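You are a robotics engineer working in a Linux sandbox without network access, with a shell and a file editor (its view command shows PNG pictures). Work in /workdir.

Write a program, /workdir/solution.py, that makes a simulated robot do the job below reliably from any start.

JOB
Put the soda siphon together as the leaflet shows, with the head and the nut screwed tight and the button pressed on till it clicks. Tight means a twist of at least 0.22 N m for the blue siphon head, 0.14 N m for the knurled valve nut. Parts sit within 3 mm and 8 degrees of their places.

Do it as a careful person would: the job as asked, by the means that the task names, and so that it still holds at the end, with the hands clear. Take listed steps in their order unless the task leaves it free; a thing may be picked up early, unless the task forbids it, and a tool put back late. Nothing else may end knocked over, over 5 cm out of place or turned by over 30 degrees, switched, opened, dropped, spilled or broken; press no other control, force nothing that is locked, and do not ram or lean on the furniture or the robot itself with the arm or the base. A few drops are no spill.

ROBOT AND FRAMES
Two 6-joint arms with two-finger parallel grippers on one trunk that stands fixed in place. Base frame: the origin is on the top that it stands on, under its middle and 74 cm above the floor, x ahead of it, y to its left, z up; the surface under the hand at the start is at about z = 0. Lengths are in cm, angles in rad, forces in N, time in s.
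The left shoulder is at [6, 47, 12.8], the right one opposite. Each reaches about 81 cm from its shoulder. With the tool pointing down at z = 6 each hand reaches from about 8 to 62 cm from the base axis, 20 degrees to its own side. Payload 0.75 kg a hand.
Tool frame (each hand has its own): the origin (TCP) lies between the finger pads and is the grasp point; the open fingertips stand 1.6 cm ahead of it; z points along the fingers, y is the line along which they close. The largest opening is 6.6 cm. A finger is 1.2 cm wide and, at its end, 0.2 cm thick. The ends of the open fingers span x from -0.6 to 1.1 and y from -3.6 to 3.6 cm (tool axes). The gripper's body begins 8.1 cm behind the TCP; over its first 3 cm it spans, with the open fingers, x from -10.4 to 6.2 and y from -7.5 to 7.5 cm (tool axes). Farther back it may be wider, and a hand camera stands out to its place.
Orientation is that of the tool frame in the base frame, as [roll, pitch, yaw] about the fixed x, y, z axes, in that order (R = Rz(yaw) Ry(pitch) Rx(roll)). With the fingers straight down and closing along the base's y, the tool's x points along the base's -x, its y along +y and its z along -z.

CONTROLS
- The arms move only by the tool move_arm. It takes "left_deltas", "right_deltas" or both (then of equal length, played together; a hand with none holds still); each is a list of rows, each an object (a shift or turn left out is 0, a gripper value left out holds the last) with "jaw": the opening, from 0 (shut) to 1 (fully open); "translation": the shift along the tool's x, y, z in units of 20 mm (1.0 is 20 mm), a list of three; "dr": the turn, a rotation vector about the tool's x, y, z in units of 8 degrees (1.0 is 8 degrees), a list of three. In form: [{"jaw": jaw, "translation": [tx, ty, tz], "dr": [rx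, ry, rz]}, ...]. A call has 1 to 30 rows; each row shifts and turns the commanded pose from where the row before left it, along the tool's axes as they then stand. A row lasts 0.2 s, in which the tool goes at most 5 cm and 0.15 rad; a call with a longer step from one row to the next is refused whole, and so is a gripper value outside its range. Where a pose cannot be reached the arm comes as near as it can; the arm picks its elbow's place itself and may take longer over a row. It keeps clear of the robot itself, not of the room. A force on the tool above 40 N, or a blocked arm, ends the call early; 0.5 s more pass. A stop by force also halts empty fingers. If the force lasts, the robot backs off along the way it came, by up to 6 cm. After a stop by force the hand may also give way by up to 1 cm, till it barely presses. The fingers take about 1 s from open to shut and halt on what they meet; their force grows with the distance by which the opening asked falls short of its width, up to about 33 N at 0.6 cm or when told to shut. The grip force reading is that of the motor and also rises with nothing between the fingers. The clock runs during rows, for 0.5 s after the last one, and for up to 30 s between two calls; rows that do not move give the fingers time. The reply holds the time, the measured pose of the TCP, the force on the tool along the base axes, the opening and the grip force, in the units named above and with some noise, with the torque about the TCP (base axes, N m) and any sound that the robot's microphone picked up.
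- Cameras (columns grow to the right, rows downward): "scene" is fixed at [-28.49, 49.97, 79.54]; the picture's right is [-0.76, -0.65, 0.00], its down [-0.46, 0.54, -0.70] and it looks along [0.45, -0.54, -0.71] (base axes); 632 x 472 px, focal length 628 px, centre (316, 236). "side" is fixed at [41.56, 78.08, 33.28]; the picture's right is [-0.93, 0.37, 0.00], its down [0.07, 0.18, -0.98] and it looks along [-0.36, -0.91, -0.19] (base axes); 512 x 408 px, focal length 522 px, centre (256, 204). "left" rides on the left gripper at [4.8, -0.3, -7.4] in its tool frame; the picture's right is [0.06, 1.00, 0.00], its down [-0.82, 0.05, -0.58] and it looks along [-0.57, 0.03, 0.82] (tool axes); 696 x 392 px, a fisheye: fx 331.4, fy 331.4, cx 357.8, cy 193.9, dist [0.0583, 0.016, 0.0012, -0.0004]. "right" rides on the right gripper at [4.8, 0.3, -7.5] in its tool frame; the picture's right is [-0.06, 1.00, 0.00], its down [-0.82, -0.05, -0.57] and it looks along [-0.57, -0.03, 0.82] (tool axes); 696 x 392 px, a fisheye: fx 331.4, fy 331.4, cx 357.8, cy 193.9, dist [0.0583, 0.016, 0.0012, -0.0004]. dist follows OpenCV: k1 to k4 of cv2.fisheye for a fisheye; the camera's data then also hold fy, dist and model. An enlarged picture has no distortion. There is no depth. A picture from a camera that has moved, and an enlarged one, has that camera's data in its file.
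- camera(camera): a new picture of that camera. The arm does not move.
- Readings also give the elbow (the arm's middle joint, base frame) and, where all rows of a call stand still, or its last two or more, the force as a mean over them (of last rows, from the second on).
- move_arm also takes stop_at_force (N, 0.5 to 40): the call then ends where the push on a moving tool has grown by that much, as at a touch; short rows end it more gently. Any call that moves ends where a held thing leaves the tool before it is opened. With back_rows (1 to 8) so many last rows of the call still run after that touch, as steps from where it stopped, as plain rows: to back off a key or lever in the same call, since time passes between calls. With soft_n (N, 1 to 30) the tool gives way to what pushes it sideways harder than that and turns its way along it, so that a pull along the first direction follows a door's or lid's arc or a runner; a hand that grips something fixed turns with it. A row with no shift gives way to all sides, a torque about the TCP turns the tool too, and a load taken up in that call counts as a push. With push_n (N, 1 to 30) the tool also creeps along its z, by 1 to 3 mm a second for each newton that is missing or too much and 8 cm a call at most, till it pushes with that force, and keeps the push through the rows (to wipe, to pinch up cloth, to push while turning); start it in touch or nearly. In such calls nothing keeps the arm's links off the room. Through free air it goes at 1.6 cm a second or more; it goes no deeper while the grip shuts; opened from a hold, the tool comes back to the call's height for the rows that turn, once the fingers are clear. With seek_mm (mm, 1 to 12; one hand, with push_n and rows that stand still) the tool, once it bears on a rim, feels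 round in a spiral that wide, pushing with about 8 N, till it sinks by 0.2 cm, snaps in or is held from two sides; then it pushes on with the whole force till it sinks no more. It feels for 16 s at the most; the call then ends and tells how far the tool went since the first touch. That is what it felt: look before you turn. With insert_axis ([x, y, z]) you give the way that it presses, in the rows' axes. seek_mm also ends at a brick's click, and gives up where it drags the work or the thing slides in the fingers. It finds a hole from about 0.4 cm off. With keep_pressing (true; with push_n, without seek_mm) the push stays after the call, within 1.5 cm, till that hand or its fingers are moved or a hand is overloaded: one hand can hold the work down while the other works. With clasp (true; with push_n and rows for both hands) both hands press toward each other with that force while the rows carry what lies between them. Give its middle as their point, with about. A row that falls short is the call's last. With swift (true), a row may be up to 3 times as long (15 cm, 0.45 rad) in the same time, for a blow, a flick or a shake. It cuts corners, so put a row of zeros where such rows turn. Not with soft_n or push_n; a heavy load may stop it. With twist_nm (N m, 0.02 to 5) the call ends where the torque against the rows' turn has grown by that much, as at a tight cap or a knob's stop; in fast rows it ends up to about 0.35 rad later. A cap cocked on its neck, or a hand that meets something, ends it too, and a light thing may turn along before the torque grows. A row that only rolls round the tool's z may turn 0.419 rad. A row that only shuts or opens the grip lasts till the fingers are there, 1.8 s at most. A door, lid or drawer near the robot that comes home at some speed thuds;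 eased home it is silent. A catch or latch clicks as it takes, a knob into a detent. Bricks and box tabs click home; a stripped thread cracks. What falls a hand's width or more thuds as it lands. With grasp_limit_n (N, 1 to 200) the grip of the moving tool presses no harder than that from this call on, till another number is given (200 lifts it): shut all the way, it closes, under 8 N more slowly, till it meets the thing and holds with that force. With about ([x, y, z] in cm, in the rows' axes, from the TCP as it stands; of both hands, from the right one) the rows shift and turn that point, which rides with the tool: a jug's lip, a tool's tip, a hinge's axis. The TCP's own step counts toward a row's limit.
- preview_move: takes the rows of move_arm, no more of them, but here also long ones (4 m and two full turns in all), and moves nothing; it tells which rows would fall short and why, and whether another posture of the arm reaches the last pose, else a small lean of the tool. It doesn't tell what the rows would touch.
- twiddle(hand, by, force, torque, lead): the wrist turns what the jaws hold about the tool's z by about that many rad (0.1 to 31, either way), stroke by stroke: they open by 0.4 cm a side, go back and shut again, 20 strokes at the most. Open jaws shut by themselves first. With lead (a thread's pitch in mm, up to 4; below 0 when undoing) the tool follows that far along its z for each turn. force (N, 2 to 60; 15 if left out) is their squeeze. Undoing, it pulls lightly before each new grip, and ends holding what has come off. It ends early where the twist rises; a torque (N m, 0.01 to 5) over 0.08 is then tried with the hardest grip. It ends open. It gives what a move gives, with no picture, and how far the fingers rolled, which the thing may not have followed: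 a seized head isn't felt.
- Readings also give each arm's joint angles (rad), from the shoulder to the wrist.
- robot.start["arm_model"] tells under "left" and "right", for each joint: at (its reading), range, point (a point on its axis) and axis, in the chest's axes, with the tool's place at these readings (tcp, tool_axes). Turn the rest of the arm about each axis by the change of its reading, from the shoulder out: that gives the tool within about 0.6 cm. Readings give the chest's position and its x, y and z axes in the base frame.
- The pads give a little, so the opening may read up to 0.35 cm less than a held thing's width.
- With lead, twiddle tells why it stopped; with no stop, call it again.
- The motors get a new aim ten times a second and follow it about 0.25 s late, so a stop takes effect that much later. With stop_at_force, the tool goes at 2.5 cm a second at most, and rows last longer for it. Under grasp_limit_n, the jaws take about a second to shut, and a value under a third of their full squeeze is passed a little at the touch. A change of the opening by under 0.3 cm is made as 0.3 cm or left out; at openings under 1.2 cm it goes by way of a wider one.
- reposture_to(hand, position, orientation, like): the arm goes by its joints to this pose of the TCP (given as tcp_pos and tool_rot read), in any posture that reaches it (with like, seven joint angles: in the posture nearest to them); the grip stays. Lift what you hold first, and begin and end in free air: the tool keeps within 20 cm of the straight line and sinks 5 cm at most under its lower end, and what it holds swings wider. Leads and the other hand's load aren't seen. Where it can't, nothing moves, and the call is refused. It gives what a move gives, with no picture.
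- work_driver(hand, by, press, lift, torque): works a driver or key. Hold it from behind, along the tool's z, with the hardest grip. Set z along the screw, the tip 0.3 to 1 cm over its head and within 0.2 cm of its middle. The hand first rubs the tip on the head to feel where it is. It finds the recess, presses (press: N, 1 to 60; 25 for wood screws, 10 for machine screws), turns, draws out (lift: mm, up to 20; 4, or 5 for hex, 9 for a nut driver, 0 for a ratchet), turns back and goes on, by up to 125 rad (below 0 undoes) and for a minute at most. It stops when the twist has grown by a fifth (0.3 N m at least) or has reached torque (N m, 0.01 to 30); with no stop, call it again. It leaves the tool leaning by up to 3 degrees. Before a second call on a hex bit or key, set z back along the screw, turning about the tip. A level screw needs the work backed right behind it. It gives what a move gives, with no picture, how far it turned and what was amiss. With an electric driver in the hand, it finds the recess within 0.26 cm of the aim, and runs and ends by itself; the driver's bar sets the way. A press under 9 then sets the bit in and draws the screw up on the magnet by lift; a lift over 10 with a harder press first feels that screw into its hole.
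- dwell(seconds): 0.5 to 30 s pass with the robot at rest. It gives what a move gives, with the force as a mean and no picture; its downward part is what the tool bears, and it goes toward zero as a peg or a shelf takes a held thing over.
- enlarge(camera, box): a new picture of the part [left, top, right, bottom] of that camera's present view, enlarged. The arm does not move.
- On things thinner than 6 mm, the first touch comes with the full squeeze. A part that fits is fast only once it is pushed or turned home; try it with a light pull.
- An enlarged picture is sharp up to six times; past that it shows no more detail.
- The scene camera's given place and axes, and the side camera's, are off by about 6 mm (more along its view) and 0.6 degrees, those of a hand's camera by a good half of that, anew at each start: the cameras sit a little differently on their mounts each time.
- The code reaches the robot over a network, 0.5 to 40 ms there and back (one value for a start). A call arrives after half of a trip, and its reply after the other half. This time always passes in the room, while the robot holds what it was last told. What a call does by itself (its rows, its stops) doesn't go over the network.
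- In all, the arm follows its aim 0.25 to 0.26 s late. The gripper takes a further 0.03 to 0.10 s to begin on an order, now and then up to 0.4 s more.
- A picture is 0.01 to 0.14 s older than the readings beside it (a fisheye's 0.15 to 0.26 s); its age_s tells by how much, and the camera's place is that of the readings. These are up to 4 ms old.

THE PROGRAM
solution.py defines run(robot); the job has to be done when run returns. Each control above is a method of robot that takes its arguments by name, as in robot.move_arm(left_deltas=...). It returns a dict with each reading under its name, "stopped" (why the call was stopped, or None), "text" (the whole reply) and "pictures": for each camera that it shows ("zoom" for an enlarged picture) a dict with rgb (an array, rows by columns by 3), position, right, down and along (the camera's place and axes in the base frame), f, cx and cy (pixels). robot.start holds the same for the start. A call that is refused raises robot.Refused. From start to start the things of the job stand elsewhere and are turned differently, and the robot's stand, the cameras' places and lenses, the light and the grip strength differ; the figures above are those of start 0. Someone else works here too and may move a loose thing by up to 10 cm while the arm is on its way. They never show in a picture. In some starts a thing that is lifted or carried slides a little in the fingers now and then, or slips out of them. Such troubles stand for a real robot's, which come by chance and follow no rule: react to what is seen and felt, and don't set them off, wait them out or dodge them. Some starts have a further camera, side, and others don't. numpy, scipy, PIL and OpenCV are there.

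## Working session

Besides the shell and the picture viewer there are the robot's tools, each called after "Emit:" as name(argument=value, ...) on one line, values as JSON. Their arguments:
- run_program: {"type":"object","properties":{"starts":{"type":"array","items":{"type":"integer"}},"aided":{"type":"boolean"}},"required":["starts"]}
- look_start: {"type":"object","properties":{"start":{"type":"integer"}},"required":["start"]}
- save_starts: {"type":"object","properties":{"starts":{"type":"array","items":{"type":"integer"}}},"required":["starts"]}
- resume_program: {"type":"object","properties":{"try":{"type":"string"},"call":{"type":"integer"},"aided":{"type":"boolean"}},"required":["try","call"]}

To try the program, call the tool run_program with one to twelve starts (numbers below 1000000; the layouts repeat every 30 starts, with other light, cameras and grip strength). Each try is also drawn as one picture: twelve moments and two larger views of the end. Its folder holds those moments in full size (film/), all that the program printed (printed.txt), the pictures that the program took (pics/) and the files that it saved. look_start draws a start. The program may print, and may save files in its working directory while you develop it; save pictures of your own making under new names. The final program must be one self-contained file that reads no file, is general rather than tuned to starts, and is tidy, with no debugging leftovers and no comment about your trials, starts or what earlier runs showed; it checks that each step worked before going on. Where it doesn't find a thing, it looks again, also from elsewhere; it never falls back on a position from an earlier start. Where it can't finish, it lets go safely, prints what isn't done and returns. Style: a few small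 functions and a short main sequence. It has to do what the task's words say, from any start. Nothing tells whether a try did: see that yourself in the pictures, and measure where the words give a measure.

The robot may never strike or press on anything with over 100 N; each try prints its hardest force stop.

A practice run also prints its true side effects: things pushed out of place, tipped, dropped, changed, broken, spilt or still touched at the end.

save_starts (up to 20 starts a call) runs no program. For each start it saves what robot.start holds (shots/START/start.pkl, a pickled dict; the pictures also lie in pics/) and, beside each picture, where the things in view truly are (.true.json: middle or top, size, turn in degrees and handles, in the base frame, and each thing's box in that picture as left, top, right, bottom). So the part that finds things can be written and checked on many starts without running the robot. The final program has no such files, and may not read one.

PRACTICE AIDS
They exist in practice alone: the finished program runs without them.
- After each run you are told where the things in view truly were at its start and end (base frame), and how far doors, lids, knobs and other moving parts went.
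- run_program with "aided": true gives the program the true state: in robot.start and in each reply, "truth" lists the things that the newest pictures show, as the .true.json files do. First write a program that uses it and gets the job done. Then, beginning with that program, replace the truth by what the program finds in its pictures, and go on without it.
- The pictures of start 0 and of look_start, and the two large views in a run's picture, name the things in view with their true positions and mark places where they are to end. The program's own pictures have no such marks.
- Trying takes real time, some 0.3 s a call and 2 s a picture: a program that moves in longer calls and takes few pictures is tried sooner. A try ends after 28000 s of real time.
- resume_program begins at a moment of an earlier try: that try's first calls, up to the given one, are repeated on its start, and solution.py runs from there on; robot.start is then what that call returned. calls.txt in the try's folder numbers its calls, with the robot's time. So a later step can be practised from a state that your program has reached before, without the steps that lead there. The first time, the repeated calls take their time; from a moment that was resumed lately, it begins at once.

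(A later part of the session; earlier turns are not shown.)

View /workdir/runs/021_start48/film.png

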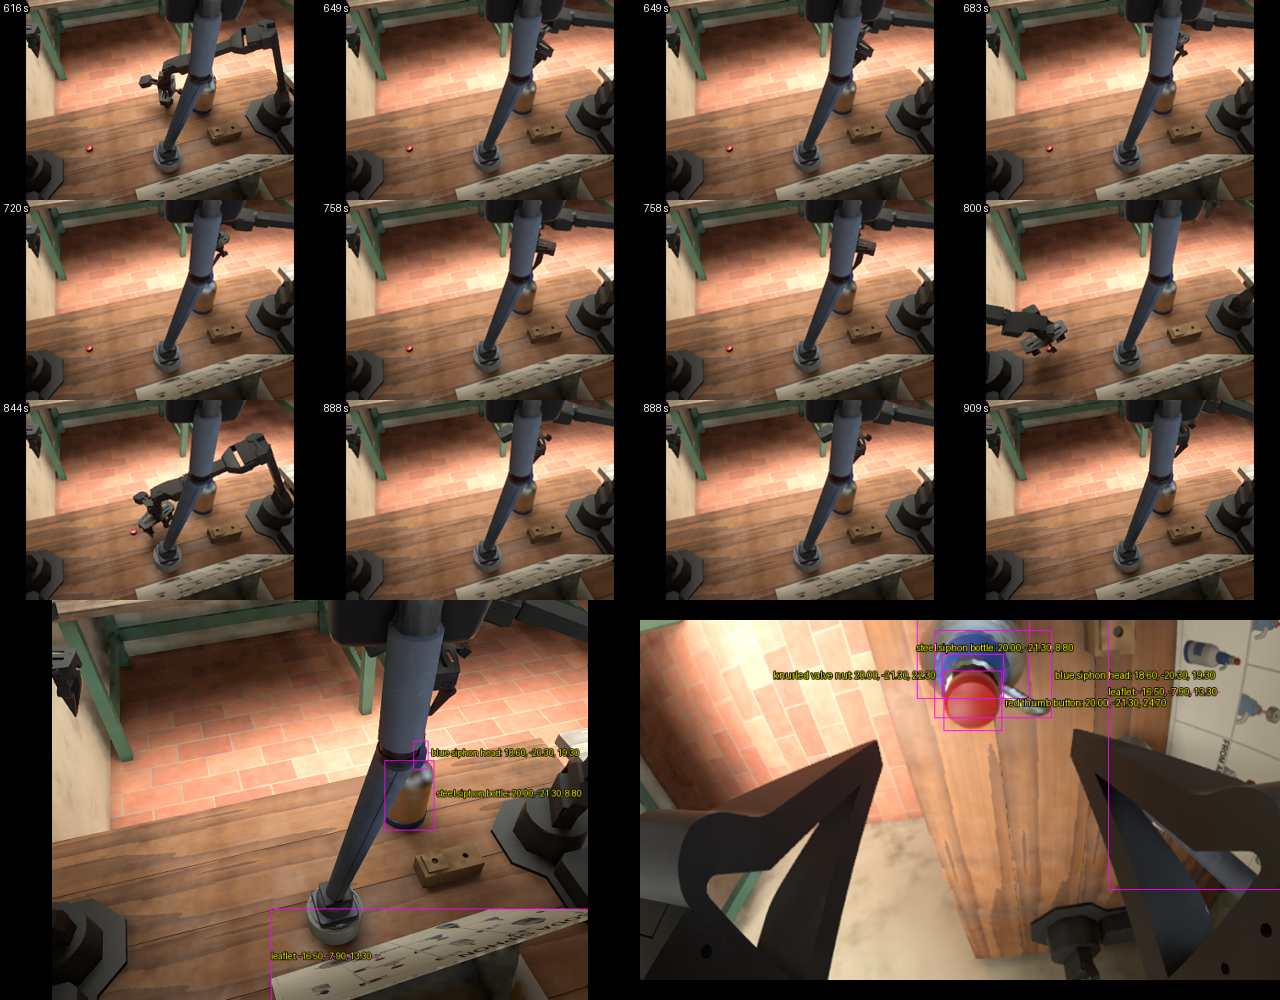

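```bash
cd /workdir; ls; ls src dev; wc -l src/*.py dev/harness.py dev/common.py; cat b.sh
```

```text
__pycache__
b.sh
ba.py
design.py
dev
fitk.py
fitl.py
mont.py
off.py
pics
prof.py
runs
shots
solution.py
src
start0
t1.py
t10.py
t2.py
t3.py
t4.py
t5.py
t6.py
t7.py
t8.py
t9.py
v
dev:
cal9.py
cam.py
common.py
e1.py
e2.py
e20.py
e21.py
e22.py
e23.py
e24.py
e25.py
e26.py
e27.py
e3.py
e4.py
e5.py
e6.py
e7.py
e8.py
exp_base.py
harness.py
kin.py

src:
01_kinematics.py
02_arm.py
03_view.py
04_calibrate.py
05_shapes.py
06_finding.py
07_routes.py
08_handling.py
09_fitting.py
  158 src/01_kinematics.py
  188 src/02_arm.py
   72 src/03_view.py
   92 src/04_calibrate.py
  253 src/05_shapes.py
   65 src/06_finding.py
  111 src/07_routes.py
  333 src/08_handling.py
  198 src/09_fitting.py
   39 dev/harness.py
   22 dev/common.py
 1531 total
#!/bin/bash
# dev build: src/0*.py + harness + experiment
cd /workdir; cat src/[0-8]*.py dev/harness.py "$@" > solution.py; python3 -m py_compile solution.py
```

```bash
cd /workdir; cat src/01_kinematics.py src/02_arm.py src/03_view.py
```

```text
"""Assembles a soda siphon: dip tube, seal, head, valve pin, nut and button, in the leaflet's order.

Lengths are in cm, angles in rad, forces in N. Poses are (position, rotation matrix) in the base frame.
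"""
import copy
import itertools

import cv2
import numpy as np
from scipy import ndimage
from scipy.spatial.transform import Rotation

UP = np.array([0.0, 0.0, 1.0])


class Trouble(Exception):
    """A step did not work out."""


# ---------------------------------------------------------------- kinematics

SHOULDER = {"left": np.array([6.0, 47.0, 12.8]), "right": np.array([6.0, -47.0, 12.8])}
HANDED = {"left": -1, "right": 1}
JOINT_LOW = np.array([-2.96, -1.75, 0.3, -2.96, -1.75, -2.96])
JOINT_HIGH = np.array([2.96, 1.17, 2.9, 2.96, 2.16, 2.96])


def turn(vector):
    return cv2.Rodrigues(np.asarray(vector, float))[0]


def turn_vector(R):
    return Rotation.from_matrix(R).as_rotvec()


def about_y(angle):
    c, s = np.cos(angle), np.sin(angle)
    return np.array([[c, 0, s], [0, 1, 0], [-s, 0, c]])


def about_z(angle):
    c, s = np.cos(angle), np.sin(angle)
    return np.array([[c, -s, 0], [s, c, 0], [0, 0, 1]])


def unit(v):
    return v / np.linalg.norm(v, axis=-1, keepdims=True)


def wrap(angle):
    return (angle + np.pi) % (2 * np.pi) - np.pi


def bearing(v):
    return np.arctan2(v[1], v[0])


def at_height(p, z):
    return np.array([p[0], p[1], z])


def apart(a, b):
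    """The distance as seen from above."""
    return np.hypot(a[0] - b[0], a[1] - b[1])


def circle(axis, count):
    """Directions evenly spread round an axis."""
    across = unit(np.cross(axis, [0.3, 0.5, 0.1]))
    return np.array([turn(axis * angle) @ across for angle in np.arange(count) * 2 * np.pi / count])


def pointing(heading, lean=0.0):
    """Fingers down, the camera looking toward `heading`; `lean` tips the fingers that way too."""
    return about_z(heading) @ about_y(np.pi - lean)


def chain(side, q):
    """The tool's pose, and a point on and the direction of each joint's axis."""
    s, shoulder = HANDED[side], SHOULDER[side]
    waist = about_z(s * q[0])
    elbow = shoulder + waist @ about_y(q[1]) @ [6.0, 0.0, 30.0]
    forearm = waist @ about_y(q[1] + q[2])
    wrist = elbow + 30.0 * forearm[:, 2]
    rolled = forearm @ about_z(s * q[3])
    R = rolled @ about_y(q[4]) @ about_z(s * q[5])
    points = np.array([shoulder, shoulder, elbow, wrist, wrist, wrist])
    axes = np.array([s * UP, waist[:, 1], waist[:, 1], s * forearm[:, 2], rolled[:, 1], s * R[:, 2]])
    return wrist + 20.0 * R[:, 2], R, points, axes


def forward(side, q):
    return chain(side, q)[:2]


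def jacobian(side, q, point=None):
    """The shift of a point on the tool (the TCP if left out) and the tool's turn, for each joint."""
    p, _, points, axes = chain(side, q)
    return np.hstack([np.cross(axes, (p if point is None else point) - points), axes]).T


def inverse(side, p, R, near=None):
    """The joint angles for a pose, with the wrist as in `near`; None where the arm is too short."""
    s, upper, crook = HANDED[side], np.hypot(6.0, 30.0), np.arctan2(6.0, 30.0)
    w = p - 20.0 * R[:, 2] - SHOULDER[side]
    cosine = (w @ w - upper ** 2 - 900.0) / (60.0 * upper)
    if abs(cosine) > 1:
        return None
    bend = np.arccos(cosine)
    lift = np.arctan2(np.hypot(w[0], w[1]), w[2]) - np.arctan2(30 * np.sin(bend), upper + 30 * cosine) - crook
    M = (about_z(bearing(w)) @ about_y(lift + bend + crook)).T @ R
    q = np.array([s * bearing(w), lift, bend + crook, s * np.arctan2(M[1, 2], M[0, 2]),
                  np.arccos(np.clip(M[2, 2], -1, 1)), s * np.arctan2(M[2, 1], -M[2, 0])])
    if abs(wrap(q[3] - (0.0 if near is None else near[3]))) > np.pi / 2:
        q[3:] = wrap(q[3] + np.pi), -q[4], wrap(q[5] + np.pi)
    return q


def within_limits(q, margin=0.0):
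    return q is not None and bool(np.all(q > JOINT_LOW + margin) and np.all(q < JOINT_HIGH - margin))


def posture(side, p, R):
    """The joint angles for a pose, if it is comfortably within reach and the wrist is well bent."""
    q = inverse(side, p, R)
    return q if within_limits(q, 0.04) and q[4] > 0.3 and q[2] > 0.6 else None


def stance(side, p, R):
    """A pose with the fingers closing level, as bearing and distance from the shoulder, height, swivel and lean."""
    out, heading = p - SHOULDER[side], bearing(R[:, 1]) - np.pi / 2
    lean = np.arctan2(R[:2, 2] @ [np.cos(heading), np.sin(heading)], -R[2, 2])
    return np.array([bearing(out), np.hypot(out[0], out[1]), p[2], wrap(heading - bearing(out)), lean])


def stance_pose(side, numbers):
    direction, distance, z, swivel, lean = numbers
    return at_height(SHOULDER[side], z) + distance * about_z(direction)[:, 0], pointing(direction + swivel, lean)


def gravity_torque(side, q):
    _, R, points, axes = chain(side, q)
    weights = [(7.85, (points[1] + points[2]) / 2, 1), (7.85, (points[2] + points[3]) / 2, 2),
               (8.8, points[3] + R @ [-1.0, 0.0, 8.0], 5)]
    torque = np.zeros(6)
    for weight, centre, last in weights:
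        arms = np.cross(centre - points[:last + 1], -UP)
        torque[:last + 1] += weight * np.sum(arms * axes[:last + 1], axis=1) / 100
    return torque


def eased(steps):
    """Fractions of a move, row by row, that start and end slowly; `steps` rows would do at full speed."""
    n = int(np.ceil(steps)) + (3 if steps > 1 else 1)
    speed = np.minimum(np.minimum(np.arange(1, n + 1) / 2, np.arange(n, 0, -1) / 3), 1.0)
    return np.cumsum(speed) / speed.sum()


# ---------------------------------------------------------------- the arms

OPEN = 6.6
STIFFNESS = np.array([43.0, 265.0, 227.0, 10.0, 37.0, 10.4])  # of the joints, N m / rad


class Arm:
    """One arm. Joint angles and poses are the true ones: the readings plus the calibrated offsets."""

    def __init__(self, robot, side):
        self.robot, self.side = robot, side
        self.offsets = np.zeros(6)
        self.mount = np.zeros(6)  # the camera's shift and turn on its mount, tool axes
        self.way = np.zeros(6)  # which way each joint last went
        self.held = None  # the part in the hand, in the tool's frame
        self.load = 0.0  # the downward force on the hand
        self.wall = 54.5  # how far out to its side the arm may go
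        self.note(robot.start)
        self.goal = self.q
        self.aim = self.q  # what the motors are told
        self.reposture(self.aim)

    def note(self, reply):
        self.reply = reply
        R = Rotation.from_euler("xyz", reply[self.side + "_tool_rot"]).as_matrix()
        near = np.delete(reply[self.side + "_joint angles"], 2)
        self.read = inverse(self.side, np.array(reply[self.side + "_tcp_pos"]), R, near)
        if self.read is None or np.abs(self.read - near).max() > 0.02:
            self.read = near
        self.opening = reply[self.side + "_opening"]
        self.push, self.torque = reply[self.side + "_force"][2], reply[self.side + "_moment"][2]

    @property
    def q(self):
        return self.read + self.offsets

    @property
    def pose(self):
        return forward(self.side, self.q)

    @property
    def carried(self):
        """The part in the hand, in the base frame."""
        return self.held.moved(*self.pose[::-1])

    def recalibrate(self, offsets, mount):
        self.aim, self.goal = self.aim + offsets - self.offsets, self.goal + offsets - self.offsets
        self.offsets, self.mount = offsets, mount

    def lag(self, q):
        """How far the aim has to lie beyond a joint's goal: against sag, and against friction each way."""
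        g = gravity_torque(self.side, q)
        carried = jacobian(self.side, q)[2] * self.load / 100 / STIFFNESS
        sag = np.array([0, -2.8 * g[1] - 2, -7, 0, -6 * g[4], 0]) / 1000 + carried
        return sag, np.array([3.5, 9.5 + abs(g[1]), 8.5, 3, 5, 3.5]) / 1000

    def reposture(self, aim):
        """Tells the motors an absolute aim, which makes it known again after a stop."""
        p, R = forward(self.side, aim - self.offsets)
        self.note(self.robot.reposture_to(
            hand=self.side, position=p.tolist(), orientation=Rotation.from_matrix(R).as_euler("xyz").tolist(),
            like=np.insert(aim - self.offsets, 2, 0.0).tolist()))
        self.aim = aim

    def rows(self, aims):
        """The rows of move_arm that lead through these aims."""
        rows, (p0, R0) = [], forward(self.side, self.aim - self.offsets)
        for aim in aims:
            p1, R1 = forward(self.side, aim - self.offsets)
            rows.append({"translation": (R0.T @ (p1 - p0) / 2).tolist(),
                         "dr": (np.degrees(turn_vector(R0.T @ R1)) / 8).tolist()})
            p0, R0 = p1, R1
        return rows

    def send(self, aims, width=None, **options):
        """Moves through the aims, a row each, or more where a row would be too long."""
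        steps, aims = zip([self.aim, *aims], aims), []
        for a, b in steps:
            (p0, R0), (p1, R1) = forward(self.side, a - self.offsets), forward(self.side, b - self.offsets)
            count = int(max(np.linalg.norm(p1 - p0) / 4.5, np.linalg.norm(turn_vector(R0.T @ R1)) / 0.144)) + 1
            aims.extend(np.linspace(a, b, count + 1)[1:])
        for first in range(0, len(aims), 30):
            part = aims[first:first + 30]
            rows = self.rows(part)
            if width is not None:
                rows[0]["jaw"] = float(np.clip(width / OPEN, 0, 1))
            self.note(self.robot.move_arm(**{self.side + "_deltas": rows}, **options))
            self.aim = part[-1]
            if self.reply["stopped"]:
                self.aim = self.goal = self.q
                raise Trouble(f"the {self.side} arm was stopped: {self.reply['stopped']}")

    def follow(self, path, width=None, **options):
        """Goes along a path of joint angles, leading each joint by its lag."""
        aims, turned_at = [], self.q
        for q in path:
            ahead = q - turned_at
            self.way = np.where(np.abs(ahead) > 0.0015, np.sign(ahead), self.way)
            turned_at = np.where(ahead * self.way > 0, q, turned_at)
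            sag, friction = self.lag(q)
            aims.append(q + sag + self.way * friction)
        self.goal = path[-1]
        self.send(aims, width, **options)

    def swing_path(self, start, end, pace=1.0):
        reach = np.linalg.norm(forward(self.side, end)[0] - forward(self.side, start)[0])
        change = np.abs(end - start)
        steps = max(reach / 2.5, (change[0] + abs(sum((end - start)[[1, 2, 4]])) + change[3] + change[5]) / 0.115,
                    change[:3].max() / 0.055) / pace
        return [start + (end - start) * f for f in eased(steps)]

    def line_path(self, start, p, R, speed=8.0):
        """A straight way for the tool, at `speed` cm/s; None if the joints don't allow it."""
        p0, R0 = forward(self.side, start)
        swivel = turn_vector(R0.T @ R)
        path = [start]
        for f in eased(max(np.linalg.norm(p - p0) / (0.2 * speed), np.linalg.norm(swivel) / 0.1)):
            q = inverse(self.side, p0 + (p - p0) * f, R0 @ turn(swivel * f), path[-1])
            if not within_limits(q, -0.03) or np.abs(q - path[-1]).max() > 0.5:
                return None
            path.append(q)
        return path[1:]

    def line(self, p, R=None, speed=8.0, width=None, **options):
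        path = self.line_path(self.goal, p, forward(self.side, self.goal)[1] if R is None else R, speed)
        if path is None:
            raise Trouble(f"the {self.side} arm can't reach {np.round(p, 1)}")
        self.follow(path, width, **options)

    def settle(self, tolerance=0.04, tries=6):
        """Nudges the joints that friction has left off their goal, till the tool is within the tolerance."""
        for _ in range(tries):
            miss = self.goal - self.q
            twist = jacobian(self.side, self.q) @ miss
            if np.linalg.norm(twist[:3]) < tolerance and np.linalg.norm(twist[3:]) < max(0.012, tolerance / 10):
                break
            sag, friction = self.lag(self.goal)
            now, off = self.aim - self.q, np.abs(miss) > 0.0009
            edge = sag + 0.8 * np.sign(miss) * friction
            lead = np.where(miss > 0, np.maximum(now, edge), np.minimum(now, edge))
            aim = np.where(off, self.goal + np.clip(lead, sag - 3 * friction, sag + 3 * friction), self.aim)
            self.way = np.where(off, np.sign(miss), self.way)
            self.send([(self.aim + aim) / 2, aim])
        return np.linalg.norm(forward(self.side, self.goal)[0] - self.pose[0])

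    def press(self, force, floor=0.0):
        """Goes straight down till the hand stands and bears this force; False if the TCP gets to the floor first."""
        p, sunk = forward(self.side, self.goal)[0], 0.0
        for _ in range(24):
            z = self.pose[0][2]
            if z < floor:
                break
            if self.push > force - 2 and sunk < 0.1 or self.push > 32:
                return True
            p = p - np.clip((force - self.push) / 24, 0.15, 0.5) * UP
            self.line(p, speed=4)
            sunk = z - self.pose[0][2]
            log(f"[{P.n}] press {force} z {self.pose[0][2]:.2f} e {self.pose[0] - p} Fz {self.push}")
        return False

    def ease_off(self):
        """Takes the push and the twist off the hand, where it is."""
        self.load, self.goal = 0.0, self.q
        self.send([self.goal + self.lag(self.goal)[0]])

    def jaws(self, width, limit=200):
        """Opens or shuts the fingers to a width, waits for them, and returns the opening."""
        self.send([self.aim] * 4, width, grasp_limit_n=limit)
        return self.opening

    def look(self):
        self.wide = View(self.robot.camera(camera=self.side)["pictures"][self.side], self)
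        return self.wide

    def zoom(self, point, span):
        """An enlarged picture that shows a ball `span` wide round a point; None if that is out of view."""
        lens = self.wide
        lens.read = self.read
        lens.place(self.offsets, self.mount)
        (u, v), (height, width) = lens.project(point), lens.rgb.shape[:2]
        if not (0 < u < width and 0 < v < height):
            return None
        half = np.clip(lens.focal[0] * span / 2 / np.linalg.norm(point - lens.c), height / 12, height / 2)
        u, v = np.clip(u, half, width - half), np.clip(v, half, height - half)
        box = [int(np.ceil(u - half)), int(np.ceil(v - half)), int(u + half), int(v + half)]
        return View(self.robot.enlarge(camera=self.side, box=box)["pictures"]["zoom"], self)


# ---------------------------------------------------------------- pictures

class View:
    """A picture and the true pose of its camera."""

    def __init__(self, picture, arm=None):
        self.picture, self.arm, self.rgb = picture, arm, np.asarray(picture["rgb"])
        self.fisheye = picture.get("model") == "fisheye"
        self.focal = np.array([picture["f"], picture.get("fy", picture["f"])])
        self.middle = np.array([picture["cx"], picture["cy"]])
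        u, _, vt = np.linalg.svd(np.array([picture["right"], picture["down"], picture["along"]]).T)
        self.c, self.R = np.array(picture["position"], float), u @ vt
        if arm is not None:
            self.read = arm.read
            p, R = forward(arm.side, arm.read)
            self.on_tool = R.T @ (self.c - p), R.T @ self.R
            self.place(arm.offsets, arm.mount)

    def place(self, offsets, mount):
        self.q = self.read + offsets
        self.tool = p, R = forward(self.arm.side, self.q)
        self.c, self.R = p + R @ (self.on_tool[0] + mount[:3]), R @ turn(mount[3:]) @ self.on_tool[1]

    def stretch(self, angle):
        k, a2 = self.picture["dist"], angle * angle
        return 1 + a2 * (k[0] + a2 * (k[1] + a2 * (k[2] + a2 * k[3])))

    def project(self, points):
        X = (np.asarray(points) - self.c) @ self.R
        if self.fisheye:
            radius = np.hypot(X[..., 0], X[..., 1]) + 1e-9
            angle = np.minimum(np.arctan2(radius, X[..., 2]), 1.6)
            scale = angle * self.stretch(angle) / radius
        else:
            scale = 1 / np.maximum(X[..., 2], 1e-3)
        return self.middle + self.focal * X[..., :2] * scale[..., None]

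    def rays(self, pixels):
        xy = (np.asarray(pixels, float) - self.middle) / self.focal
        radius = np.linalg.norm(xy, axis=-1, keepdims=True) + 1e-9
        angle = np.arctan(radius)
        if self.fisheye:
            for _ in range(8):
                angle = radius / self.stretch(angle)
        return np.concatenate([xy / radius * np.sin(angle), np.cos(angle)], axis=-1) @ self.R.T

    def ground(self, pixels, z=0.0):
        """Where the rays through these pixels meet the level z."""
        rays = self.rays(pixels)
        return self.c + rays * (z - self.c[2]) / rays[..., 2:]

    def sample(self, image, points):
        """The image's values at a grid of points in space; 0 outside the picture."""
        uv = self.project(points).astype(np.float32)
        return cv2.remap(image, uv[..., 0], uv[..., 1], cv2.INTER_LINEAR)


class Plan:
    """A grid over the table, as seen from above."""

    def __init__(self, cell, low=(-14.0, -48.0), high=(52.0, 48.0)):
        self.cell, self.low = cell, np.array(low)
        self.x, self.y = np.meshgrid(np.arange(low[0], high[0], cell), np.arange(low[1], high[1], cell))

    def level(self, z):
        return np.stack([self.x, self.y, np.full_like(self.x, z)], axis=-1)

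    def points(self, cells, z=0.0):
        xy = self.low + np.asarray(cells, float) * self.cell
        return np.concatenate([xy, np.full_like(xy[..., :1], z)], axis=-1)
```

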